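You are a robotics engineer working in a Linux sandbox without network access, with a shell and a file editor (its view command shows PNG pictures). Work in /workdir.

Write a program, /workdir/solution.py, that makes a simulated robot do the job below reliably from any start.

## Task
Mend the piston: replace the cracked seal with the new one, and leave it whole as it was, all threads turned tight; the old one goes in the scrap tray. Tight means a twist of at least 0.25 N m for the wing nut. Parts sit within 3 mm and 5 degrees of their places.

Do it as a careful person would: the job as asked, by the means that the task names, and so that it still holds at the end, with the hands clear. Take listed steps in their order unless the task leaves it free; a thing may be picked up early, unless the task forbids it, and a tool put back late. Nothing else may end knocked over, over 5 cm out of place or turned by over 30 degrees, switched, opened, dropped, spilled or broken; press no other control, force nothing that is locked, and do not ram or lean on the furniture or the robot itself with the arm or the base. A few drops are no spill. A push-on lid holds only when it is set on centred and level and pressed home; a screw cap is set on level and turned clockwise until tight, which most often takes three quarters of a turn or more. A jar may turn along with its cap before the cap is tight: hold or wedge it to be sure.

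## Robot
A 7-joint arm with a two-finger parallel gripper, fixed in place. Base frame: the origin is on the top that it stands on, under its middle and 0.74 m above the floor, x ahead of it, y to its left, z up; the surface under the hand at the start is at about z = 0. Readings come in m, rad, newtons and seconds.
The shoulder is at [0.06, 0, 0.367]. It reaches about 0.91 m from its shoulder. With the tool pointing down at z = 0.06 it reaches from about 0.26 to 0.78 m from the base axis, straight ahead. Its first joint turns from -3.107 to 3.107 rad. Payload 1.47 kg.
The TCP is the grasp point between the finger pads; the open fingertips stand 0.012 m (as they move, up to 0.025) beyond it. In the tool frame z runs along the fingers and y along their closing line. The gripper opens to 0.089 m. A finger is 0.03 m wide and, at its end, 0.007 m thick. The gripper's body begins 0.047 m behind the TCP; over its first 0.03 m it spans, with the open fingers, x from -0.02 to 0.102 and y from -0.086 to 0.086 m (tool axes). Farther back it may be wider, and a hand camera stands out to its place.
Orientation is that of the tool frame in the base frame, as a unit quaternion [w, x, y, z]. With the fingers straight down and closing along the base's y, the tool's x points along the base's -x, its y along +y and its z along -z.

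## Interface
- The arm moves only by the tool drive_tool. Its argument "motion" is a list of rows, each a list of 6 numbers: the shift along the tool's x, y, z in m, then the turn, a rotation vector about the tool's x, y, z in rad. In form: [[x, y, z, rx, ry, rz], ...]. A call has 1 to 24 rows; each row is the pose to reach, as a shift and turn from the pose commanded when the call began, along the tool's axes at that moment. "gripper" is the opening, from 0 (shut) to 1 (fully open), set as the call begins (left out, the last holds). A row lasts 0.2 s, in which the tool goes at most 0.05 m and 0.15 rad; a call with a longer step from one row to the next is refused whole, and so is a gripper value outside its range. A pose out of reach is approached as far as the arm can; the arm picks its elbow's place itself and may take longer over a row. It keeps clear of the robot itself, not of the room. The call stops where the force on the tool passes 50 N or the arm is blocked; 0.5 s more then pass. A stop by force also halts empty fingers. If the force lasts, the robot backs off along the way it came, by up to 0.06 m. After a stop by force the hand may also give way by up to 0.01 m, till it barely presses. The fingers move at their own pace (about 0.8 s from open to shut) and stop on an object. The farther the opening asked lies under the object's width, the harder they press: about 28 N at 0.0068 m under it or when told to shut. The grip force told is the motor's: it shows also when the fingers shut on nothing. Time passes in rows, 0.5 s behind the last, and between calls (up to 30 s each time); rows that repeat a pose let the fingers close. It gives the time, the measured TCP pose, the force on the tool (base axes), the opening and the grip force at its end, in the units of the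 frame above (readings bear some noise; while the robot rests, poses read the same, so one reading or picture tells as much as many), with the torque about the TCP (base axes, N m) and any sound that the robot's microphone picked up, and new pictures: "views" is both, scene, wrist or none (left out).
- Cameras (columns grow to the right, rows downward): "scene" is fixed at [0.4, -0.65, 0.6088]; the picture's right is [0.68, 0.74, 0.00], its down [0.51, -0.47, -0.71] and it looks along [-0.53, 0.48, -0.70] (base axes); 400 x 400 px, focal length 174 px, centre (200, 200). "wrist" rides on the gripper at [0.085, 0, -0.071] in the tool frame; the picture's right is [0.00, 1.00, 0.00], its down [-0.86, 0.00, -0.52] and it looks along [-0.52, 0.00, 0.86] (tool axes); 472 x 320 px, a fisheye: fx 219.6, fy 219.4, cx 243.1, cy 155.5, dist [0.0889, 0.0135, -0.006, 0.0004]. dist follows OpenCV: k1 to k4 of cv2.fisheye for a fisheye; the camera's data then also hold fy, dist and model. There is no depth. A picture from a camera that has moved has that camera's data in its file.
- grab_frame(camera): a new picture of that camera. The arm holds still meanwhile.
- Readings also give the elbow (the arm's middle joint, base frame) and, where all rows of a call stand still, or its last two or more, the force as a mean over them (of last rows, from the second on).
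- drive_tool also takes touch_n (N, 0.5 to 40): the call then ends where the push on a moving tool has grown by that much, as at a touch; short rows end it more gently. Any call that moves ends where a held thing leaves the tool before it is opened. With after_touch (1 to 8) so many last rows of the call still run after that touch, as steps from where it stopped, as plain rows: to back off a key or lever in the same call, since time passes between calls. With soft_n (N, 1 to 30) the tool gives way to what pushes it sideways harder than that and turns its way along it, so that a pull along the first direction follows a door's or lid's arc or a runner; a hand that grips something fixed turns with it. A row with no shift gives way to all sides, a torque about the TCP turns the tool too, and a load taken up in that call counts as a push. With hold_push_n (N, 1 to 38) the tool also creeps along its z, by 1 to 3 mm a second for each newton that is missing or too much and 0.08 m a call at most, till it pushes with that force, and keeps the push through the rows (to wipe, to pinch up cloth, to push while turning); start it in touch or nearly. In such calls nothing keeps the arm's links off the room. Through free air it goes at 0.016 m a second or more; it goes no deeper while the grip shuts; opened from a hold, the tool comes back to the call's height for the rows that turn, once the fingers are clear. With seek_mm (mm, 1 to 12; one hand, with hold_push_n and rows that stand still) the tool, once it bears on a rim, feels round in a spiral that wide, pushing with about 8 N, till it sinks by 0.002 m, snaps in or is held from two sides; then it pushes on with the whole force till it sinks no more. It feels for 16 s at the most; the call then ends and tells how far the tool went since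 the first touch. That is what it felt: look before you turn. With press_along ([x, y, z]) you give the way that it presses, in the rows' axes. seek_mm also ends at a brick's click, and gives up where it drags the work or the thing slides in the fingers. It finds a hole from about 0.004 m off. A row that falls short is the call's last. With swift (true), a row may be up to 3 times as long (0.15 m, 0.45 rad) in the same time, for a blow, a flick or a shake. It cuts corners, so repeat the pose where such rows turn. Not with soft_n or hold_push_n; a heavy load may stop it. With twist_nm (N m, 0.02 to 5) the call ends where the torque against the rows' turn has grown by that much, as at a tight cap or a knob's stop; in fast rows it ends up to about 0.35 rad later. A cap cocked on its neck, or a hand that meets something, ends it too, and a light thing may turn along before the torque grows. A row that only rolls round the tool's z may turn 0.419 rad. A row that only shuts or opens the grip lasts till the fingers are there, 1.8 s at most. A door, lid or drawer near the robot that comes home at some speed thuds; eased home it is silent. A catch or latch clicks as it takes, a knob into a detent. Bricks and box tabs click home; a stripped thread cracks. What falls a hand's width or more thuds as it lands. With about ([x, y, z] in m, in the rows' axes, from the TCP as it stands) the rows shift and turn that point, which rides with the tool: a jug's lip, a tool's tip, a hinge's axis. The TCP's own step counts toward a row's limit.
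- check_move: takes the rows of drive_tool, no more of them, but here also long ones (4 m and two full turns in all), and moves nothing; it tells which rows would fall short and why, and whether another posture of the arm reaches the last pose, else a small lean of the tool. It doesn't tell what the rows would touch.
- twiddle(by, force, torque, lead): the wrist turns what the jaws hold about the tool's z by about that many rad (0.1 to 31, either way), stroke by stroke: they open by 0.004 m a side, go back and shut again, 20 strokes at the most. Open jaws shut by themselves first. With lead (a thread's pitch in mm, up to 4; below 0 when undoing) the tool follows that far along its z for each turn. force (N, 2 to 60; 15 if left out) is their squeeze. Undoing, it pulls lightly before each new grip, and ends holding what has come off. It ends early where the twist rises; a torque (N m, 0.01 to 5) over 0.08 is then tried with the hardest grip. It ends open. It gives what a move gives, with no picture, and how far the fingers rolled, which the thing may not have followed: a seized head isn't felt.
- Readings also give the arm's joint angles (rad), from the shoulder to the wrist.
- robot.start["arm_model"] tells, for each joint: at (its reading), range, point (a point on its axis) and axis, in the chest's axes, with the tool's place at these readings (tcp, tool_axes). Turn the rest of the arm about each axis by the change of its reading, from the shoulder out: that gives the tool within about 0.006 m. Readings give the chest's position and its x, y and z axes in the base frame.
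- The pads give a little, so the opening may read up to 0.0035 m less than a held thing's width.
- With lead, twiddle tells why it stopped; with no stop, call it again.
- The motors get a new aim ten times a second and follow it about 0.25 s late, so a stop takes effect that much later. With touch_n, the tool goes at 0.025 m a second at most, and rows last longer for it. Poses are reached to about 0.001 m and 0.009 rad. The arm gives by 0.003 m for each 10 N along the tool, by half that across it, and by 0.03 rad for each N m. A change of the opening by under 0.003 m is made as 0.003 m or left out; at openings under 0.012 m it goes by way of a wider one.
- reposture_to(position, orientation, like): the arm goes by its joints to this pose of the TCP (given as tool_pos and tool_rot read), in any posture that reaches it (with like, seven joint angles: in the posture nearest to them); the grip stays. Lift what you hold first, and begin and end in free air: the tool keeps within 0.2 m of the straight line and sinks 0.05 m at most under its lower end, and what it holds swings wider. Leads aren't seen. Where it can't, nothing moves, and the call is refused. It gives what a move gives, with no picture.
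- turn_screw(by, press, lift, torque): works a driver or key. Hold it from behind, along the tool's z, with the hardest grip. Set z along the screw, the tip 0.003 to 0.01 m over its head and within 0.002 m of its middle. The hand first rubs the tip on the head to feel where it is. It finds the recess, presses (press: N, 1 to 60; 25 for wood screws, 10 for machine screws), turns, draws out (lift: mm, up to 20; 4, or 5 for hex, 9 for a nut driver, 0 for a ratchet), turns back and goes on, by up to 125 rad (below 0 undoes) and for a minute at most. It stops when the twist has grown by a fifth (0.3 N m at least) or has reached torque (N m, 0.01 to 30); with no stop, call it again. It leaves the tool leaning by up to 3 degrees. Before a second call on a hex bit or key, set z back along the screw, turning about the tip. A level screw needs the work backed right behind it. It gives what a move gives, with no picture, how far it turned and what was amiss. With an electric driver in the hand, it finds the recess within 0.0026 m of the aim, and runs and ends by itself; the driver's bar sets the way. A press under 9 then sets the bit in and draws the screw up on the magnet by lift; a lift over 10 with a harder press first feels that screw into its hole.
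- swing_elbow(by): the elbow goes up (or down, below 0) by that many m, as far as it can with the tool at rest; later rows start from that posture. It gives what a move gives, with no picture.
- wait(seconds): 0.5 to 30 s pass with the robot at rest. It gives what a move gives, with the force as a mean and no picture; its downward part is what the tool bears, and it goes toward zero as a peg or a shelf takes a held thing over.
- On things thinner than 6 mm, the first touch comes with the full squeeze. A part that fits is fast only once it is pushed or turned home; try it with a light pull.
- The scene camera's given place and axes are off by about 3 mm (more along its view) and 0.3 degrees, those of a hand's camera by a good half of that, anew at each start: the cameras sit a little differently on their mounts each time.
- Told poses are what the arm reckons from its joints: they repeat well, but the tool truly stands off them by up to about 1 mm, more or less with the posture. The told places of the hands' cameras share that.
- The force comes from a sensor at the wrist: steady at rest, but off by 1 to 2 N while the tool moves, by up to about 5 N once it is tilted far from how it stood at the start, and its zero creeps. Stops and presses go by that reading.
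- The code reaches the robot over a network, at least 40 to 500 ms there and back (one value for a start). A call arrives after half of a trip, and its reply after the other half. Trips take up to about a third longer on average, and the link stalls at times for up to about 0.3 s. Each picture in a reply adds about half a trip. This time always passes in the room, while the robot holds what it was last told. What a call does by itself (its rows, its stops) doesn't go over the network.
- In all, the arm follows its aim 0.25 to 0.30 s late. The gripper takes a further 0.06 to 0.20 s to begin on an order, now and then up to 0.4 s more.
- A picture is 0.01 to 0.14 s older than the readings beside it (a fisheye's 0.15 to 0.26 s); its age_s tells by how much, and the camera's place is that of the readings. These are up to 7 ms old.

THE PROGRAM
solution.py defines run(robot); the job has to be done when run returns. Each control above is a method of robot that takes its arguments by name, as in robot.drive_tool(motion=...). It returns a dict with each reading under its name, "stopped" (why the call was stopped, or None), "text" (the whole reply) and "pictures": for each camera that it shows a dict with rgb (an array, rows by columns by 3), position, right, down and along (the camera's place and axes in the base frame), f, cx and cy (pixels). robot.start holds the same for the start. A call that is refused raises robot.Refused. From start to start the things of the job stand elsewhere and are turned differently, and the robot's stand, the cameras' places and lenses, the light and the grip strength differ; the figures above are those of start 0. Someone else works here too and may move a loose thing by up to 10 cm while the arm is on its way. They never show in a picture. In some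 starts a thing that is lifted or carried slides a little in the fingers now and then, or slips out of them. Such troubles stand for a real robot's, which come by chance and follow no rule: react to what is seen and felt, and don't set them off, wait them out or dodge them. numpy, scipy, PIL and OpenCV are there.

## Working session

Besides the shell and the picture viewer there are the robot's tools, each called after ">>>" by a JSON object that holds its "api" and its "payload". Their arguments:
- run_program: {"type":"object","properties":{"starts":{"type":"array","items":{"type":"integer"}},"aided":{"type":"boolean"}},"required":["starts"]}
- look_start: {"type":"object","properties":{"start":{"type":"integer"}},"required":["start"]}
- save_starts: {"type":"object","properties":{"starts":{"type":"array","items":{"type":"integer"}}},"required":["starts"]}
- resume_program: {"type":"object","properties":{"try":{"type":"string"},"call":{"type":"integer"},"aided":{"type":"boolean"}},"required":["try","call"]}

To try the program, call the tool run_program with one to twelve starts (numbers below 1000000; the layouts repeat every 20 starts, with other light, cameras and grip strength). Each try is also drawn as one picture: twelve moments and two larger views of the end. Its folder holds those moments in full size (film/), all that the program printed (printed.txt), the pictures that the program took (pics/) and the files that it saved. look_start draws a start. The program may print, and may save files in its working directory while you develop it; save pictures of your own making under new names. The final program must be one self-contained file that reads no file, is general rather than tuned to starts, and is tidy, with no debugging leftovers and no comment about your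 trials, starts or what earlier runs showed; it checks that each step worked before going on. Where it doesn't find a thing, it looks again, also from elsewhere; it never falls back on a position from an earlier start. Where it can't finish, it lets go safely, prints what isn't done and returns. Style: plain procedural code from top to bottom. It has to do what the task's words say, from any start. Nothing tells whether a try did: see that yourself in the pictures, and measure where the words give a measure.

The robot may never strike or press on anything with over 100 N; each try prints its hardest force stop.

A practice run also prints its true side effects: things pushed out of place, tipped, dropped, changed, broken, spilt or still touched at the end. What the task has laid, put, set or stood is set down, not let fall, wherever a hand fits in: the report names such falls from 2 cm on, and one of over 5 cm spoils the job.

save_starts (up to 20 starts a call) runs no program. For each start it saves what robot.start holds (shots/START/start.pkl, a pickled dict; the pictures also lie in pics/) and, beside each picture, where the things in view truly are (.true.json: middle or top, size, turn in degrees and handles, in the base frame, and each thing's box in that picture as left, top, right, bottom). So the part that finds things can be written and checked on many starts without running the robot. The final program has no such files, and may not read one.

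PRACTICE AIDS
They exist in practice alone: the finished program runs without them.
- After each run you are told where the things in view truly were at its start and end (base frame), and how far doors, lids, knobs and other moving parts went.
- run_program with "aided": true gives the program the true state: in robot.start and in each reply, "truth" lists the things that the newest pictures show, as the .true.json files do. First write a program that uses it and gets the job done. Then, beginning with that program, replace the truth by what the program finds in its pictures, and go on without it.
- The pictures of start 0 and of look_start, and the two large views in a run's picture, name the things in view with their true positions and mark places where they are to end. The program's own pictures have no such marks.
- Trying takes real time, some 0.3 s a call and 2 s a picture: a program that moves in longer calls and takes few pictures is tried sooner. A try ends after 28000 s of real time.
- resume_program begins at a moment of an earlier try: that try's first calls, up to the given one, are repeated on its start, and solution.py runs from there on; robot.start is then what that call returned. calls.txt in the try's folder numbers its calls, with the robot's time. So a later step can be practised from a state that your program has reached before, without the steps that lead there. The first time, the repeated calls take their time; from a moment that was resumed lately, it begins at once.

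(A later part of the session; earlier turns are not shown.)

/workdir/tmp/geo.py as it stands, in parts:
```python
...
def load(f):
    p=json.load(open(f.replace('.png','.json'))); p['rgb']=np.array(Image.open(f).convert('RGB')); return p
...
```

```bash
cd /workdir; ls -la . src tmp runs; cat src/05_head.py; cat src/10_shapes.py; cat src/20_fit.py
```

```text
.:
total 36
drwxr-xr-x  8 agent agent 4096 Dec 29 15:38 .
drwxr-xr-x 22 root  root  4096 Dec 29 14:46 ..
drwxr-xr-x  2 agent agent 4096 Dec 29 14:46 pics
drwxr-xr-x 12 agent agent 4096 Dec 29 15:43 runs
drwxr-xr-x 22 agent agent 4096 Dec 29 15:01 shots
-rw-r--r--  1 agent agent 3470 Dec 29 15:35 solution.py
drwxr-xr-x  2 agent agent 4096 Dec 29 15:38 src
drwxr-xr-x  3 agent agent 4096 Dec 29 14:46 start0
drwxr-xr-x  2 agent agent 4096 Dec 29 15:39 tmp

runs:
total 48
drwxr-xr-x 12 agent agent 4096 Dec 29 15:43 .
drwxr-xr-x  8 agent agent 4096 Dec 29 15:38 ..
drwxr-xr-x  3 agent agent 4096 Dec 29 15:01 002_start1
drwxr-xr-x  4 agent agent 4096 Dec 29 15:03 003_start0
drwxr-xr-x  4 agent agent 4096 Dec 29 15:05 004_start0
drwxr-xr-x  4 agent agent 4096 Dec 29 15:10 005_start0
drwxr-xr-x  4 agent agent 4096 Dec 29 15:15 006_start0
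drwxr-xr-x  4 agent agent 4096 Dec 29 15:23 007_start0
drwxr-xr-x  4 agent agent 4096 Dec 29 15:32 008_start0
drwxr-xr-x  4 agent agent 4096 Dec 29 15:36 009_start0
drwxr-xr-x  4 agent agent 4096 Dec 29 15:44 010_start0
drwxr-xr-x  4 agent agent 4096 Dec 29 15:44 010_start12

src:
total 24
drwxr-xr-x 2 agent agent 4096 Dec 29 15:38 .
drwxr-xr-x 8 agent agent 4096 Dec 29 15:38 ..
-rw-r--r-- 1 agent agent 3987 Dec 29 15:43 05_head.py
-rw-r--r-- 1 agent agent 1640 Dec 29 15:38 10_shapes.py
-rw-r--r-- 1 agent agent 7776 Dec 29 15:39 20_fit.py

tmp:
total 10232
drwxr-xr-x 2 agent agent    4096 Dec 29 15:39 .
drwxr-xr-x 8 agent agent    4096 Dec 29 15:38 ..
-rw-r--r-- 1 agent agent  845021 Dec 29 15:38 a.png
-rw-r--r-- 1 agent agent    2534 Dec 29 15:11 base.py
-rw-r--r-- 1 agent agent    2907 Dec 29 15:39 g1.py
-rw-r--r-- 1 agent agent     707 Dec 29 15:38 g2.py
-rw-r--r-- 1 agent agent     770 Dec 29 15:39 g3.py
-rw-r--r-- 1 agent agent    2201 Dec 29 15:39 g4.py
-rw-r--r-- 1 agent agent    1400 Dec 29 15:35 geo.py
-rw-r--r-- 1 agent agent    1056 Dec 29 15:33 kin.py
-rw-r--r-- 1 agent agent 2660983 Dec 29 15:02 m_scene0.png
-rw-r--r-- 1 agent agent 2615197 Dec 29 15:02 m_scene1.png
-rw-r--r-- 1 agent agent 2168794 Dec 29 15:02 m_wrist0.png
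-rw-r--r-- 1 agent agent 2126812 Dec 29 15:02 m_wrist1.png
-rw-r--r-- 1 agent agent     938 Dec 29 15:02 mont.py
-rw-r--r-- 1 agent agent     439 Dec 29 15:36 r1.py
-rw-r--r-- 1 agent agent     663 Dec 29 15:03 sheet.py
"""Mend the piston: strip the rod, swap the cracked seal for the new one, rebuild, and tighten the wing nut.

Lengths are in metres and angles in radians, except the parts' sections, which are in millimetres.
A pose is a pair (position, rotation matrix); a part's position is the middle of its underside.
"""
from types import SimpleNamespace

import cv2
import numpy as np
from scipy.spatial.transform import Rotation

MM = 0.001
UP = np.array([0.0, 0.0, 1.0])

# The robot.
SHOULDER = np.array([0.06, 0.0])
CAMERA_IN_HAND = np.array([0.085, 0.0, -0.071])
FULL_OPENING = 0.089
CARRY_Z = 0.185                  # TCP height at which a held part clears the rod
FREE_Z = 0.25                    # TCP height for changes of posture
SURVEY_Z = 0.38

# The piston, as the leaflet shows it: closed (radius, height) sections of its turned parts.
BODY = [(0, 58), (26, 58), (26, 66), (0, 66)]
SEAL = [(5.5, 0), (26.8, 0), (29, 16.8), (26.1, 16.8), (24, 3), (5.5, 3)]
SPREADER = [(5.5, 0), (22.7, 0), (23.5, 6), (12, 6), (12, 26), (5.5, 26)]
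WEIGHT = [(5.5, 0), (21, 0), (21, 4), (19, 4), (19, 7), (13, 9), (13, 17), (5.5, 17)]
NUT = [(5.5, 0), (11, 0), (9.5, 14), (5.5, 14)]
WING = [(10.4, 5.3), (26, 15.5), (25, 24), (17.5, 25), (9.3, 14.3)]
WING_HALF = 2.4
SPREADER_PORTS = (17, 3, 6)      # six ports: their distance from the axis, radius and height
CELL = 0.25                      # grain of the section masks
ROD_TOP = 0.125
THREAD_START = 0.1212            # the nut's underside when it rests on the thread
PITCH = 0.0015
TIGHT = 0.45                     # N m, well over the 0.25 asked
TRAY_HALF = np.array([0.07, 0.055])
TRAY_RIM, TRAY_FLOOR = 0.032, 0.004


class GiveUp(Exception):
    """The job cannot be finished."""


# ---------------------------------------------------------------- geometry

def wrap(angle, period=2 * np.pi):
    return (angle + period / 2) % period - period / 2


def spin(yaw):
    return Rotation.from_euler("z", yaw).as_matrix()


def at(point, z):
    return np.array([point[0], point[1], z])


def pose_of(reading):
    w, x, y, z = reading["tool_rot"]
    return np.array(reading["tool_pos"], float), Rotation.from_quat([x, y, z, w]).as_matrix()


def placed(pose, points):
    return points @ pose[1].T + pose[0]


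def compose(outer, inner):
    return placed(outer, inner[0]), outer[1] @ inner[1]


def invert(pose):
    return -pose[0] @ pose[1], pose[1].T


def split(rotation):
    """A rotation as a yaw, followed by a lean given as a level rotation vector."""
    axis = np.cross(UP, rotation[:, 2])
    lean = axis / (np.linalg.norm(axis) + 1e-12) * np.arccos(np.clip(rotation[2, 2], -1, 1))
    level = Rotation.from_rotvec(-lean).as_matrix() @ rotation
    return np.arctan2(level[1, 0], level[0, 0]), lean


def hand_rotation(yaw, lean=np.zeros(3)):
    """The hand pointing down, with its camera on the side opposite to yaw."""
    return Rotation.from_rotvec(lean).as_matrix() @ spin(yaw) @ np.diag([-1.0, 1.0, -1.0])


def hand_angles(rotation):
    return split(rotation @ np.diag([-1.0, 1.0, -1.0]))


def polar(point):
    """Distance and bearing from the arm's first axis."""
    offset = point[:2] - SHOULDER
    return np.hypot(*offset), np.arctan2(offset[1], offset[0])


def roll_at(point, yaw):
    """The last joint's angle with the hand at this place and yaw; the same rule gives the yaw for a roll."""
    return wrap(np.pi + polar(point)[1] - yaw)


def lean_at(point, angle=None):
    """The lean that brings a place very near or very far within reach; a positive angle points the fingers outward."""
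    distance, bearing = polar(point)
    if angle is None:
        angle = np.arcsin(np.clip((distance - np.clip(distance, 0.255, 0.69)) / 0.25, -0.5, 0.5))
    return angle * np.array([np.sin(bearing), -np.cos(bearing), 0.0])


def tip_reach(opening):
    """How far the fingertips stand beyond the TCP."""
    return float(np.interp(opening, [0.026, 0.044, 0.062, 0.08, 0.089], [0.025, 0.0235, 0.0205, 0.0158, 0.012]))


MM = 0.001
UP = np.array([0.0, 0.0, 1.0])
CELL = 0.25                      # mm, grain of the section masks


def make_shape(sections, wing=None):
    """A solid of revolution from closed (radius, height) sections in mm, with two flat wings if given."""
    def mask(polygons):
        grid = np.zeros((640, 160), np.uint8)
        for polygon in polygons:
            cv2.fillPoly(grid, [np.round(np.array(polygon) / CELL).astype(np.int32)], 1)
        return cv2.erode(grid, np.ones((3, 3), np.uint8)) > 0

    points, tangents = [], []
    for radius, height in sorted({corner for section in sections for corner in section}):
        count = int(radius * 2.5)
        for a in np.linspace(0, 2 * np.pi, count, endpoint=False):
            points.append([radius * np.cos(a), radius * np.sin(a), height])
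            tangents.append([-np.sin(a), np.cos(a), 0.0])
    for (x0, z0), (x1, z1) in zip(wing or [], (wing or [])[1:]):
        length = np.hypot(x1 - x0, z1 - z0)
        for t in np.arange(1.0, length, 1.5) / length:
            for sx, sy in ((1, 1), (1, -1), (-1, 1), (-1, -1)):
                points.append([sx * (x0 + t * (x1 - x0)), sy * WING_HALF, z0 + t * (z1 - z0)])
                tangents.append([sx * (x1 - x0) / length, 0.0, (z1 - z0) / length])
    walls = [(a, b) for section in sections for a, b in zip(section, section[1:]) if b[1] - a[1] > 3]
    return SimpleNamespace(points=np.array(points) * MM, tangents=np.array(tangents), walls=walls,
                           body=mask(sections), wings=mask([wing]) if wing else None)


def raised(section, height):
    return [(r, z + height) for r, z in section]


def project(view, points, mount):
    """Pixels of base-frame points in a wrist picture; mount is the camera's shift and turn on its bracket."""
    d = ((points - view.place) @ view.axes - mount[:3]) @ Rotation.from_rotvec(mount[3:]).as_matrix()
    side = np.hypot(d[..., 0], d[..., 1]) + 1e-12
    angle = np.arctan2(side, d[..., 2])
    bent = angle * np.polyval(np.r_[view.dist[::-1], 1.0], np.minimum(angle, 1.5) ** 2)
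    return view.centre + view.focal * d[..., :2] * (bent / side)[..., None]


def sample(image, pixels):
    """Image values between pixels, for an array of pixels of any shape."""
    flat = np.zeros((-(-pixels[..., 0].size // 1000) * 1000, 2), np.float32)
    flat[:pixels[..., 0].size] = pixels.reshape(-1, 2)
    values = cv2.remap(image, flat.reshape(-1, 1000, 2), None, cv2.INTER_LINEAR, borderMode=cv2.BORDER_REPLICATE)
    return values.reshape(len(flat), -1)[:pixels[..., 0].size].reshape(pixels.shape[:-1] + image.shape[2:])


def camera_axes(picture):
    u, _, vt = np.linalg.svd(np.array([picture["right"], picture["down"], picture["along"]], float).T)
    return u @ vt


def make_view(picture, reading, bracket):
    """A wrist picture with the hand's pose; bracket leads from the TCP to the camera, in the camera's axes."""
    rgb, axes = np.asarray(picture["rgb"], np.float32), camera_axes(picture)
    return SimpleNamespace(rgb=rgb, smooth=cv2.GaussianBlur(rgb, (0, 0), 0.7), axes=axes,
                           place=pose_of(reading)[0] + axes @ bracket, dist=np.array(picture["dist"], float),
                           focal=np.array([picture["f"], picture["fy"]]),
                           centre=np.array([picture["cx"], picture["cy"]]),
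                           tool=pose_of(reading), opening=reading["opening"])


def in_sight(view, points, mount):
    """Which points lie in the picture and are hidden by neither the fingers nor the hand."""
    pixels = project(view, points, mount)
    height, width = view.rgb.shape[:2]
    seen = np.all((pixels > 3) & (pixels < [width - 4, height - 35]), axis=-1)
    eye = (view.place + view.axes @ mount[:3] - view.tool[0]) @ view.tool[1]
    ray = (points - view.tool[0]) @ view.tool[1] - eye
    ray[..., 1] = np.abs(ray[..., 1]) + 1e-9
    eye[1] = 0.0
    half, tip = view.opening / 2, tip_reach(view.opening)
    for low, high in (([-0.016, half - 0.0005, tip - 0.06], [0.016, half + 0.009, tip + 0.001]),
                      ([-0.016, half + 0.004, tip - 0.1], [0.016, half + 0.016, tip - 0.02]),
                      ([-0.018, half + 0.004, tip - 0.1], [0.018, 0.09, tip - 0.045])):
        a, b = (np.array(low) - eye) / ray, (np.array(high) - eye) / ray
        enter, leave = np.minimum(a, b).max(axis=-1), np.maximum(a, b).min(axis=-1)
        seen &= ~((enter < leave) & (enter < 1.0) & (leave > 0.0))
    return seen


def inside(shape, points):
    """Which points, in the shape's own frame, lie in its material."""
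    x, y, z = np.moveaxis(points / MM, -1, 0)
    row = np.clip(np.round(z / CELL), 0, 639).astype(int)
    hit = shape.body[row, np.minimum(np.round(np.hypot(x, y) / CELL), 159).astype(int)]
    if shape.wings is not None:
        hit |= shape.wings[row, np.minimum(np.round(np.abs(x) / CELL), 159).astype(int)] & (np.abs(y) < WING_HALF - CELL)
    return hit & (z > 0)


def outline(shape, pose, view, mount):
    """The shape's edges that the picture can show: their points in the shape's frame and their pixel normals."""
    eye = (view.place - pose[0]) @ pose[1]
    points, tangents = [shape.points], [shape.tangents]
    for (r0, z0), (r1, z1) in shape.walls:
        slope = (r1 - r0) / (z1 - z0)
        graze = (r0 + slope * (eye[2] / MM - z0)) * MM / np.hypot(eye[0], eye[1])
        if abs(graze) < 0.9:
            z = np.arange(z0 + 1.0, z1, 2.0)[:, None]
            for a in np.arctan2(eye[1], eye[0]) + np.arccos(graze) * np.array([-1, 1]):
                outward = np.array([np.cos(a), np.sin(a), 0.0])
                points.append(((r0 + slope * (z - z0)) * outward + z * UP) * MM)
                tangents.append(np.tile(slope * outward + UP, (len(z), 1)))
    points, tangents = np.vstack(points), np.vstack(tangents)
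    rays = (eye - points) / np.linalg.norm(eye - points, axis=1, keepdims=True)
    seen = ~inside(shape, points[:, None] + rays[:, None] * np.arange(0.6, 70, 0.8)[:, None] * MM).any(axis=1)
    seen &= in_sight(view, placed(pose, points), mount)
    points, tangents = points[seen], tangents[seen]
    along = project(view, placed(pose, points + tangents * 1e-4), mount) - project(view, placed(pose, points), mount)
    along /= np.linalg.norm(along, axis=1, keepdims=True) + 1e-12
    return points, along[:, ::-1] * [1, -1]


def contrast(view, pixels, normals):
    """The colour step across each pixel along its normal."""
    return np.linalg.norm(sample(view.smooth, pixels + 0.7 * normals) - sample(view.smooth, pixels - 0.7 * normals), axis=-1)


def nearest_edges(view, pixels, normals, reach):
    """For each pixel, how far along its normal the picture's edge lies, and how much to trust that."""
    offsets = np.arange(-reach - 0.5, reach + 0.75, 0.25)
    steps = contrast(view, pixels[:, None] + offsets[:, None] * normals[:, None], normals[:, None])
    steps = cv2.GaussianBlur(steps, (5, 1), 1.0)
    before, here, after = steps[:, :-2], steps[:, 1:-1], steps[:, 2:]
    merit = np.where((here > before) & (here >= after), here * np.exp(-(offsets[1:-1] / reach) ** 2), 0.0)
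    best = (np.arange(len(pixels)), merit.argmax(axis=1))
    shift = 0.125 * (after[best] - before[best]) / np.maximum(2 * here[best] - before[best] - after[best], 1e-6)
    strength = np.where(merit[best] > 0, here[best], 0.0)
    return offsets[1:-1][best[1]] + np.clip(shift, -0.25, 0.25), strength ** 2 / (strength ** 2 + 12.0 ** 2)


def fit(shape, pose, views, mount, slack, axes=np.eye(3), reaches=(3, 2, 1.5, 1.2, 1.2)):
    """Fit the shape's pose to the pictures' edges.

    slack says how far the shift and the turn about the given axes may stray from the pose given, and, with six more
    numbers, how far the camera's mount may. Returns the pose, the mount and the share of the edges that match.
    """
    slack = np.r_[slack, np.zeros(12 - len(slack))]
    free = np.flatnonzero(slack)

    def state(x):
        change = np.zeros(12)
        change[free] = x * slack[free]
        turn = Rotation.from_rotvec(axes @ change[3:6]).as_matrix()
        return (pose[0] + axes @ change[:3], turn @ pose[1]), mount + change[6:]

    x, match = np.zeros(len(free)), 0.0
    for reach in reaches:
        rows, misses, trusts = [], [], []
        now, now_mount = state(x)
        nudged = [state(x + 1e-3 * step) for step in np.eye(len(free))]
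        for view in views:
            points, normals = outline(shape, now, view, now_mount)
            if len(points) < 20:
                continue
            pixels = project(view, placed(now, points), now_mount)
            miss, trust = nearest_edges(view, pixels, normals, reach)
            moved = [project(view, placed(p, points), m) - pixels for p, m in nudged]
            rows.append(np.einsum("kni,ni->nk", np.array(moved), normals) / 1e-3)
            misses.append(miss)
            trusts.append(trust)
        if not rows:
            return pose, mount, 0.0
        rows, misses, trusts = np.vstack(rows), np.concatenate(misses), np.concatenate(trusts)
        step = np.zeros(len(free))
        for _ in range(5):
            agree = trusts / (1 + ((misses - rows @ step) / (0.35 * reach)) ** 2)
            step = np.linalg.solve((rows.T * agree) @ rows + np.eye(len(free)), (rows.T * agree) @ misses - x)
        x, match = x + step, float(np.mean(trusts * (np.abs(misses - rows @ step) < 0.6)))
    return (*state(x), match)
```

```bash
cd /workdir; cat tmp/base.py; cat tmp/g1.py; cat tmp/sheet.py; cat shots/0/pics/*wrist.true.json | head -120
```

```text
import numpy as np, cv2, pickle
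from scipy.spatial.transform import Rotation as Rot
LOG=open('log.txt','w',buffering=1)
def log(*a): print(*a,file=LOG)
def rot_of(r):
    w,x,y,z=r['tool_rot']; return Rot.from_quat([x,y,z,w]).as_matrix()
def pos_of(r): return np.array(r['tool_pos'],float)
def down(yaw):
    return Rot.from_euler('z',yaw).as_matrix()@np.diag([-1.,1,-1])
class S: pass
def init(robot):
    S.robot=robot; S.r=robot.start; S.p=pos_of(S.r); S.R=rot_of(S.r); S.shots=[]
def yaw_of(R): return np.arctan2(-R[1,0],-R[0,0])
def go(p,R=None,step=0.04,ang=0.12,turn=None,**kw):
    p=np.array(p,float); R=S.R if R is None else R
    p0,R0=S.p,S.R
    w=Rot.from_matrix(R0.T@R).as_rotvec() if turn is None else np.array([0,0,-turn])
    n=max(1,int(np.ceil(max(np.linalg.norm(p-p0)/step,np.linalg.norm(w)/ang))))
    way=[(p0+(p-p0)*(i+1)/n,R0@Rot.from_rotvec(w*(i+1)/n).as_matrix()) for i in range(n)]
    for k in range(0,n,24):
        part=way[k:k+24]
        rows=[[float(v) for v in np.r_[S.R.T@(q-S.p),w*(i+1)/n]] for i,(q,_) in enumerate(part)]
        S.r=S.robot.drive_tool(motion=rows,**kw)
        if S.r['stopped']:
            d=p-p0
            if turn is not None: 
                S.R=down(yaw_of(rot_of(S.r))); S.p=np.r_[p[:2],pos_of(S.r)[2]]
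            elif np.linalg.norm(d)>1e-6: S.p=p0+d*((pos_of(S.r)-p0)@d)/(d@d)
            return False
        S.p,S.R=part[-1]
    return True
def show(tag=''):
    r=S.r; R=rot_of(r)
    extra=[l for l in r['text'].split('\n') if ':' not in l or l.split(':')[0] not in ('time_s','tool_pos','tool_rot','ft_force','moment','opening','gripper_force','joint angles','elbow',"joints allow a turn about the tool's z of",'chest position','chest axes')]
    log(tag,'t',r['time_s'],np.round(pos_of(r)*1000,1),'err',np.round((pos_of(r)-S.p)*1000,1),'yaw%.1f'%np.degrees(yaw_of(R)),'F',r['ft_force'],'M',r['moment'],'op',r['opening'],r['gripper_force'],' '.join(extra).replace('the force on the tool changed by as much as was asked; the commanded pose now lies on the row\'s line, as far along as the tool got','TOUCH'))
def shot(tag,*names):
    S.robot.wait(seconds=0.5)
    r=S.robot.grab_frame(camera='wrist')
    S.shots.append((tag,dict(r),dict(S.r)))
    for t in r.get('truth',[]):
        if t['name'] in names: log('      ',t['name'],t.get('centre'),t['yaw'],t.get('tilt'))
    return r
def save(): pickle.dump(S.shots,open('shots.pkl','wb'))
def grip(g,**kw):
    S.r=S.robot.drive_tool(motion=[[0]*6],gripper=g,**kw)
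def up(dz,**kw): return go(S.p+[0,0,dz],**kw)
import pickle,sys
for f in ('05_head','10_shapes','20_fit'): exec(open(f'src/{f}.py').read())
from PIL import Image, ImageDraw
G=dict(so0=27.5,so1=29,si1=26.3,si0=24.5,sf=3,sh=17,hole=5.5,dr=23.5,dt=6,hr=12,w0=21,w0h=4,w1=19.5,w1h=7,w2=12.7,w2h=9,wh=17,n0=11,n1=9,nh=14,nhole=5.,br=26,bz=58,a1=5.3,b0=26,b1=15.5,c0=25,c1=24,d0=17.5,d1=25)
def shapes(G):
    g=SimpleNamespace(**G)
    seal=[(g.hole,0),(g.so0,0),(g.so1,g.sh),(g.si1,g.sh),(g.si0,g.sf),(g.hole,g.sf)]
    spr=[(g.hole,0),(g.dr,0),(g.dr,g.dt),(g.hr,g.dt),(g.hr,26),(g.hole,26)]
    wt=[(g.hole,0),(g.w0,0),(g.w0,g.w0h),(g.w1,g.w0h),(g.w1,g.w1h),(g.w2,g.w2h),(g.w2,g.wh),(g.hole,g.wh)]
    nut=[(g.nhole,0),(g.n0,0),(g.n1,g.nh),(g.nhole,g.nh)]
    wing=[(10.3,g.a1),(g.b0,g.b1),(g.c0,g.c1),(g.d0,g.d1),(9,14.3)]
    body=[(0,g.bz),(g.br,g.bz),(g.br,66),(0,66)]
    return dict(seal=make_shape([seal]),spr=make_shape([spr]),wt=make_shape([wt]),nut=make_shape([nut],wing),
      stack=make_shape([body,raised(seal,66),raised(spr,69),raised(wt,95),raised(nut,112)],raised(wing,112)))
def overlay(shape,pose,view,mount,size=110,scale=5):
    pts,n=outline(shape,pose,view,mount); px=project(view,placed(pose,pts),mount); c=np.round((px.min(0)+px.max(0))/2).astype(int)-size//2
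    im=Image.fromarray(np.uint8(255*(view.rgb/255)**0.7)).crop((c[0],c[1],c[0]+size,c[1]+size)).resize((size*scale,)*2,Image.BICUBIC); d=ImageDraw.Draw(im)
    for p in (px-c+0.5)*scale: d.ellipse([p[0]-1,p[1]-1,p[0]+1,p[1]+1],fill=(255,0,0))
    return im
def tile(ims,cols,out='tmp/a.png'):
    w=max(i.width for i in ims);h=max(i.height for i in ims)
    M=Image.new('RGB',(w*cols,h*((len(ims)+cols-1)//cols)))
    for k,i in enumerate(ims): M.paste(i,((k%cols)*w,(k//cols)*h))
    M.save(out)
BR=np.array([0.085,0,-0.071])@np.array([[0,1,0],[-0.8557,0,-0.5174],[-0.5174,0,0.8557]]).T
V=lambda s: make_view(s[1]['pictures']['wrist'],s[2],BR)
if __name__=='__main__':
    sh=pickle.load(open('runs/009_start0/shots.pkl','rb')); views=[V(s) for s in sh]
    S=shapes(G); pose=(np.array([0.14142,-0.35355,0]),spin(np.radians(135))); mount=np.zeros(6)
    for it in range(2):
        pose,mount,m=fit(S['stack'],pose,views[3:],mount,[.005,.005,0,0,0,.1]+[.002]*3+[.004]*3); print(pose[0]*1000,mount*1000,m)
    s6={s[0]:V(s) for s in pickle.load(open('runs/006_start0/shots.pkl','rb'))}
    s7={s[0]:V(s) for s in pickle.load(open('runs/007_start0/shots.pkl','rb'))}
    ims=[overlay(S['stack'],pose,views[3],mount),overlay(S['stack'],pose,views[5],mount)]
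    for n,v,p,y in (('nut',s6['laid wing nut'],[.27,-.291],110),('wt',s6['laid valve weight'],[.33,-.351],0),('spr',s6['laid spreader'],[.208,-.23],0),('seal',s6['old gripped'],[.1414,-.3535,.066],0)):
        ps,_,m=fit(S[n],(np.r_[p,0][:3],spin(np.radians(y))),[v],mount,[.005,.005,0,0,0,.2]); print(n,ps[0]*1000,m)
        ims.append(overlay(S[n],ps,v,mount,*((79,7) if n!='seal' else (137,4))))
    tile(ims,3)
import sys,glob
from PIL import Image, ImageDraw
def sheet(files,out,cols=2,scale=2,crop=None):
    ims=[Image.open(f).convert('RGB') for f in files]
    if crop: ims=[i.crop(crop) for i in ims]
    ims=[i.resize((int(i.width*scale),int(i.height*scale)),Image.BICUBIC) for i in ims]
    w=max(i.width for i in ims);h=max(i.height for i in ims)
    M=Image.new('RGB',(w*cols,h*((len(ims)+cols-1)//cols)))
    for k,(i,f) in enumerate(zip(ims,files)):
        ImageDraw.Draw(i).text((3,3),f[-40:],fill=(255,0,255)); M.paste(i,((k%cols)*w,(k//cols)*h))
    M.save(out)
if __name__=='__main__':
    sheet(sys.argv[4:],sys.argv[1],int(sys.argv[2]),float(sys.argv[3]))
{"time_s": 0.0, "things": [{"name": "piston body", "centre": [0.141, -0.354, 0.059], "size": [0.052, 0.052, 0.014], "yaw": 135.0, "tilt": 0, "foot_top_z": [0.052, 0.066], "box": [231, 182, 254, 189]}, {"name": "seal", "centre": [0.028, -0.36, 0.009], "size": [0.058, 0.058, 0.017], "yaw": -116.0, "tilt": 0, "foot_top_z": [0.0, 0.017], "box": [226, 124, 253, 150]}, {"name": "spreader", "centre": [0.141, -0.354, 0.082], "size": [0.047, 0.047, 0.026], "yaw": 135.0, "tilt": 0, "foot_top_z": [0.069, 0.095], "box": [232, 189, 254, 199]}, {"name": "valve weight", "centre": [0.141, -0.354, 0.104], "size": [0.042, 0.042, 0.017], "yaw": 135.0, "tilt": 0, "foot_top_z": [0.095, 0.112], "box": [232, 194, 253, 208]}, {"name": "wing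 nut", "centre": [0.141, -0.354, 0.125], "size": [0.052, 0.022, 0.025], "yaw": 135.0, "tilt": 0, "foot_top_z": [0.112, 0.137], "box": [233, 202, 253, 222]}, {"name": "cracked seal", "centre": [0.141, -0.354, 0.074], "size": [0.058, 0.058, 0.017], "yaw": 135.0, "tilt": 0, "foot_top_z": [0.066, 0.083], "box": [229, 184, 256, 204]}, {"name": "scrap tray", "top": [0.222, -0.53, 0.004], "size": [0.134, 0.104], "yaw": 138.0}, {"name": "leaflet", "centre": [-0.103, -0.534, 0.133], "size": [0.42, 0.193, 0.265], "yaw": 124.0, "tilt": 0, "foot_top_z": [0.0, 0.265], "box": [-4, -77, 268, 193]}]}
```

```bash
cd /workdir; ls start0/pics shots/0 shots/0/pics runs/007_start0 runs/007_start0/pics; cat runs/007_start0/log.txt | cut -c1-220 | head -60; python -c "
import pickle
s=pickle.load(open('shots/0/start.pkl','rb'))
print(s.keys()); print(s['text']); print(s['arm_model'])
"
```

```text
runs/007_start0:
calls.txt
film
film.png
log.txt
pics
printed.txt
shots.pkl
solution.py

runs/007_start0/pics:
193_wrist.json
193_wrist.png
197_wrist.json
197_wrist.png
202_wrist.json
202_wrist.png
237_wrist.json
237_wrist.png
243_wrist.json
243_wrist.png
248_wrist.json
248_wrist.png
256_wrist.json
256_wrist.png
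290_wrist.json
290_wrist.png
295_wrist.json
295_wrist.png
300_wrist.json
300_wrist.png
308_wrist.json
308_wrist.png
342_wrist.json
342_wrist.png
347_wrist.json
347_wrist.png
352_wrist.json
352_wrist.png

shots/0:
pics
start.pkl

shots/0/pics:
000_scene.json
000_scene.png
000_scene.true.json
000_wrist.json
000_wrist.png
000_wrist.true.json

start0/pics:
000_scene.json
000_scene.png
000_wrist.json
000_wrist.png
       seal [0.028, -0.36, 0.009] -116.0 0
seal t 300.0 [  28.9 -362.3  182.9] err [  0.9  -2.3 158.9] yaw-160.2 F [0.0, -0.2, 0.0] M [0.03, 0.0, 0.01] op 0.0 22.0 mean force: [-0.12, -0.15, 0.12]
       seal [0.028, -0.36, 0.009] -116.0 0
       seal [0.028, -0.36, 0.009] -116.0 0
 pre t 310.2 [ 143.1 -355.8  312.2] err [  1.7  -2.2 158.2] yaw135.2 F [-0.1, -0.3, 0.1] M [0.05, -0.01, 0.0] op 0.0 22.4 
seal (0, 0) t 312.8 [ 142.7 -356.2  295.5] err [  1.3  -2.6 157.5] yaw135.2 F [-0.2, -0.2, 0.2] M [0.04, -0.02, 0.01] op 0.0 21.5 
 pre t 315.7 [ 143.9 -356.7  312. ] err [  1.5  -3.1 158. ] yaw135.2 F [-0.2, -0.2, -0.1] M [0.04, -0.01, 0.0] op 0.0 22.0 
seal (1, 0) t 318.3 [ 143.9 -356.4  296. ] err [  1.5  -2.8 158. ] yaw135.2 F [-0.2, -0.2, 0.2] M [0.03, -0.02, 0.01] op 0.0 22.3 
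 pre t 321.3 [ 142.4 -356.5  312.1] err [  2.   -2.9 158.1] yaw135.2 F [0.1, -0.3, -0.1] M [0.04, 0.02, 0.0] op 0.0 22.2 
seal (-1, 0) t 323.8 [ 141.4 -356.2  296.2] err [  1.   -2.6 158.2] yaw135.2 F [-0.2, -0.3, 0.0] M [0.03, -0.01, 0.01] op 0.0 22.4 
 pre t 326.8 [ 142.1 -355.5  312.4] err [  0.7  -2.9 158.4] yaw135.2 F [-0.3, -0.3, 0.0] M [0.04, -0.04, 0.0] op 0.0 21.8 
seal (0, 1) t 329.4 [ 142.7 -355.2  295.7] err [  1.3  -2.6 157.7] yaw135.2 F [-0.1, -0.3, 0.1] M [0.04, 0.0, 0.01] op 0.0 22.6 
 pre t 332.4 [ 143.  -357.   311.8] err [  1.6  -2.4 157.8] yaw135.2 F [-0.1, -0.3, -0.1] M [0.04, 0.0, 0.0] op 0.0 21.8 
seal (0, -1) t 334.9 [ 143.1 -357.2  295.8] err [  1.7  -2.6 157.8] yaw135.2 F [0.1, -0.2, 0.0] M [0.04, 0.02, 0.01] op 0.0 22.0 
 pre t 337.9 [ 145.7 -356.4  311.8] err [  2.3  -2.8 157.8] yaw135.2 F [-0.1, -0.3, -0.1] M [0.04, -0.01, 0.0] op 0.0 22.4 
seal (2, 0) t 340.5 [ 144.5 -356.1  295.8] err [  1.1  -2.5 157.8] yaw135.2 F [-0.2, -0.3, 0.0] M [0.05, -0.03, 0.01] op 0.0 22.7 
 pre t 343.5 [ 140.3 -356.2  312.3] err [  0.9  -2.6 158.3] yaw135.2 F [0.0, -0.2, 0.0] M [0.04, 0.01, 0.0] op 0.0 21.9 
seal (-2, 0) t 346.1 [ 140.6 -356.7  296.5] err [  1.2  -3.1 158.5] yaw135.2 F [-0.1, -0.1, 0.0] M [0.02, -0.01, 0.01] op 0.0 21.9 
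 pre t 349.0 [ 143.  -354.3  312.6] err [  1.6  -2.7 158.6] yaw135.2 F [-0.1, -0.1, -0.1] M [0.01, -0.01, 0.01] op 0.0 22.1 
seal (0, 2) t 351.6 [ 142.6 -354.4  296.2] err [  1.2  -2.8 158.2] yaw135.2 F [-0.1, -0.3, 0.1] M [0.04, -0.01, 0.01] op 0.0 22.1 
 pre t 354.6 [ 143.2 -358.4  311.6] err [  1.8  -2.8 157.6] yaw135.2 F [-0.2, -0.1, 0.0] M [0.02, -0.02, 0.01] op 0.0 22.1 
seal (0, -2) t 357.2 [ 142.4 -358.1  296. ] err [  1.   -2.5 158. ] yaw135.2 F [0.1, -0.1, 0.0] M [0.01, 0.03, 0.01] op 0.0 22.4 
 pre t 360.2 [ 146.  -356.4  312.1] err [  1.6  -2.8 158.1] yaw135.2 F [-0.3, 0.0, -0.2] M [0.0, -0.04, 0.01] op 0.0 22.7 
seal (3, 0) t 362.7 [ 146.  -356.4  296.2] err [  1.6  -2.8 158.2] yaw135.2 F [-0.2, 0.0, -0.1] M [0.0, -0.03, 0.01] op 0.0 21.9 
       seal [0.028, -0.36, 0.009] -116.0 0
touch t 370.4 [ 145.7 -355.3  295.8] err [  1.3  -2.7 157.8] yaw135.2 F [-0.1, -0.2, 0.1] M [0.03, 0.0, 0.01] op 0.0 22.2 
seek t 383.3 [ 145.7 -355.3  216. ] err [0. 0. 0.] yaw135.2 F [0.0, -0.1, -0.2] M [0.01, 0.0, 0.01] op 0.0 21.4 mean force: [-0.09, -0.13, -0.15]
       seal [0.028, -0.36, 0.009] -116.0 0
seat t 391.3 [ 143.7 -353.5  150.2] err [0.1 1.  0. ] yaw135.2 F [-0.2, 0.2, 0.4] M [0.01, -0.03, 0.0] op 0.0 22.2 stopped in row 24: TOUCH
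       seal [0.028, -0.36, 0.009] -116.0 0
spreader t 401.7 [ 206.6 -228.3   41.2] err [-1.4  1.7  0.2] yaw135.2 F [-0.5, 0.1, -0.1] M [-0.01, -0.05, 0.01] op 0.024 27.2 mean force: [-0.3, -0.05, -0.15]
       spreader [0.143, -0.355, 0.163] 135.0 0
 pre t 409.4 [ 141.7 -352.5  171.2] err [0.3 1.1 0.2] yaw135.2 F [0.1, -0.2, -2.1] M [0.01, 0.02, 0.02] op 0.024 28.1 
spreader (0, 0) t 411.4 [ 141.1 -352.8  165.6] err [-0.3  0.8  0. ] yaw135.2 F [-0.1, 0.0, -1.4] M [0.0, 0.0, 0.01] op 0.024 27.9 stopped in row 5: TOUCH
 pre t 414.0 [ 143.  -352.2  171.3] err [0.6 1.4 0.3] yaw135.2 F [-0.3, 0.1, -1.5] M [-0.01, -0.03, 0.01] op 0.024 27.5 
spreader (1, 0) t 415.9 [ 142.4 -352.6  166.7] err [0. 1. 0.] yaw135.2 F [-0.4, -0.2, -1.4] M [0.03, -0.05, 0.0] op 0.024 28.1 stopped in row 5: TOUCH
 pre t 418.3 [ 140.8 -352.7  170.9] err [ 0.4  0.9 -0.1] yaw135.2 F [-0.2, -0.2, -1.7] M [0.04, -0.02, 0.01] op 0.024 28.3 
spreader (-1, 0) t 421.1 [ 140.9 -352.5  154.8] err [ 0.5  1.1 -0.2] yaw135.2 F [-0.7, 0.0, -1.7] M [0.03, -0.03, 0.01] op 0.024 28.1 
 pre t 424.0 [ 141.6 -351.8  170.9] err [ 0.2  0.8 -0.1] yaw135.2 F [-0.4, -0.2, -1.6] M [0.02, -0.04, 0.01] op 0.024 27.6 
spreader (0, 1) t 426.3 [ 141.  -351.8  163.5] err [-0.4  0.8  0. ] yaw135.2 F [-1.1, -0.6, -1.7] M [-0.01, -0.03, 0.01] op 0.024 27.8 stopped in row 7: TOUCH
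 pre t 428.9 [ 141.1 -353.8  170.3] err [-0.3  0.8 -0.7] yaw135.2 F [-0.3, -0.2, -1.6] M [0.02, -0.02, 0.01] op 0.024 27.9 
spreader (0, -1) t 430.9 [ 141.4 -353.   165.1] err [0.  1.6 0. ] yaw135.2 F [-0.1, -0.2, -1.6] M [0.03, -0.01, 0.01] op 0.024 28.4 stopped in row 5: TOUCH
 pre t 433.4 [ 143.7 -352.4  170.3] err [ 0.3  1.2 -0.7] yaw135.2 F [-0.4, -0.3, -1.6] M [0.04, -0.04, 0.0] op 0.024 28.3 
spreader (2, 0) t 435.3 [ 143.7 -353.   166.3] err [0.3 0.6 0. ] yaw135.2 F [-0.4, -0.3, 0.0] M [0.03, -0.02, 0.01] op 0.024 27.8 stopped in row 5: TOUCH
 pre t 437.8 [ 139.8 -352.1  171.3] err [0.4 1.5 0.3] yaw135.2 F [-0.1, -0.2, -1.5] M [0.03, 0.0, 0.01] op 0.024 27.7 
spreader (-2, 0) t 440.6 [ 139.5 -352.4  155.3] err [0.1 1.2 0.3] yaw135.2 F [-0.2, -0.3, -1.3] M [0.04, -0.02, 0.01] op 0.024 28.6 
 pre t 443.5 [ 141.9 -350.1  171.8] err [0.5 1.5 0.8] yaw135.2 F [-0.1, -0.1, -1.5] M [0.02, 0.0, 0.0] op 0.024 28.1 
spreader (0, 2) t 445.5 [ 141.3 -351.3  166. ] err [-0.1  0.3  0. ] yaw135.2 F [-0.6, -1.6, -0.7] M [-0.04, 0.02, 0.01] op 0.024 28.1 stopped in row 5: TOUCH
 pre t 448.1 [ 141.9 -354.8  170.6] err [ 0.5  0.8 -0.4] yaw135.2 F [-0.1, 0.1, -1.7] M [-0.01, 0.0, 0.01] op 0.024 27.9 
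spreader (0, -2) t 450.1 [ 141.6 -354.4  166. ] err [0.2 1.2 0. ] yaw135.2 F [-0.2, -0.3, -1.3] M [0.04, -0.02, 0.0] op 0.024 28.7 stopped in row 5: TOUCH
 pre t 452.7 [ 144.7 -352.7  171. ] err [0.3 0.9 0. ] yaw135.2 F [0.0, -0.4, -1.4] M [0.06, 0.01, 0.01] op 0.024 27.9 
spreader (3, 0) t 454.5 [ 144.9 -352.7  166.5] err [0.5 0.9 0. ] yaw135.2 F [-0.2, -0.6, 0.2] M [0.05, -0.01, 0.01] op 0.024 28.2 stopped in row 5: TOUCH
       spreader [0.146, -0.354, 0.143] 135.0 7
touch t 460.9 [ 144.9 -352.   166.7] err [0.5 0.6 0. ] yaw135.2 F [-0.6, -0.6, 0.0] M [0.04, 0.0, 0.0] op 0.024 27.9 stopped in row 5: TOUCH
seek t 466.5 [ 142.3 -352.6  153.8] err [0. 0. 0.] yaw135.1 F [-1.6, 0.2, -1.5] M [0.06, 0.03, 0.0] op 0.024 27.9 mean force: [-1.44, -0.39, 2.82] the tool went since the first touch: [-0.0028, -0.0007, -0.0127] stopped 
       spreader [0.142, -0.354, 0.127] 134.0 10
seat t 470.0 [ 141.7 -352.8  152.8] err [-0.6 -0.2  0. ] yaw135.0 F [-0.7, 0.3, -0.2] M [0.05, -0.04, 0.0] op 0.024 28.0 stopped in row 3: TOUCH
       spreader [0.142, -0.354, 0.079] 134.0 0
valve weight t 480.8 [ 327.9 -351.2   33.5] err [-2.1 -0.2 -0.5] yaw135.3 F [0.7, 0.9, 7.0] M [0.19, -0.2, 0.0] op 0.026 27.6 mean force: [0.85, 0.77, 5.69]
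       valve weight [0.142, -0.356, 0.165] 136.0 1
dict_keys(['stopped', 'text', 'time_s', 'tool_pos', 'tool_rot', 'ft_force', 'moment', 'opening', 'gripper_force', 'joint angles', 'elbow', 'chest position', 'chest axes', 'pictures', 'arm_model'])
time_s: 0.0
tool_pos: [-0.1002, -0.3498, 0.3744]
tool_rot: [0.0, 0.0, 1.0, 0.001]
ft_force: [-0.1, 0.1, 0.1]
moment: [-0.02, -0.01, 0.0]
opening: 0.0888
gripper_force: 0.0
joint angles: [-2.096, -0.312, 0.086, 2.222, 0.028, 1.232, 1.117]
elbow: [0.0839, 0.033, 0.662]
chest position: [0.0001, -0.0001, 0.3671]
chest axes: [[1.0, -0.0002, 0.0], [0.0002, 1.0, 0.0], [0.0, 0.0, 1.0]]
{'at': [-2.09701, -0.31276, 0.08604, 2.22146, 0.02775, 1.2329, 1.11701], 'range': [[-3.05433, 3.05433], [-2.02458, 2.05949], [-3.05433, 3.05433], [-0.05236, 3.15905], [-3.05433, 3.05433], [-1.65806, 3.10669], [-3.05433, 3.05433]], 'point': [[0.06, 0.0, 0.0], [0.06, 0.0, 0.0], [0.1053, 0.078, 0.2788], [0.0842, 0.0327, 0.2949], [-0.0667, -0.2818, 0.2541], [-0.0667, -0.2818, 0.2541], [-0.0999, -0.35, 0.157]], 'axis': [[0.0, 0.0, 1.0], [0.8648, -0.5022, 0.0], [0.1545, 0.2661, 0.9515], [0.9026, -0.4296, -0.0265], [-0.4132, -0.8478, -0.3324], [0.8989, -0.4381, -0.0002], [0.0002, 0.001, -1.0]], 'slides': [False, False, False, False, False, False, False], 'tcp': [-0.0999, -0.3499, 0.0072], 'tool_axes': [[-1.0, -0.0004, -0.0002], [-0.0004, 1.0, 0.001], [0.0002, 0.001, -1.0]]}
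```

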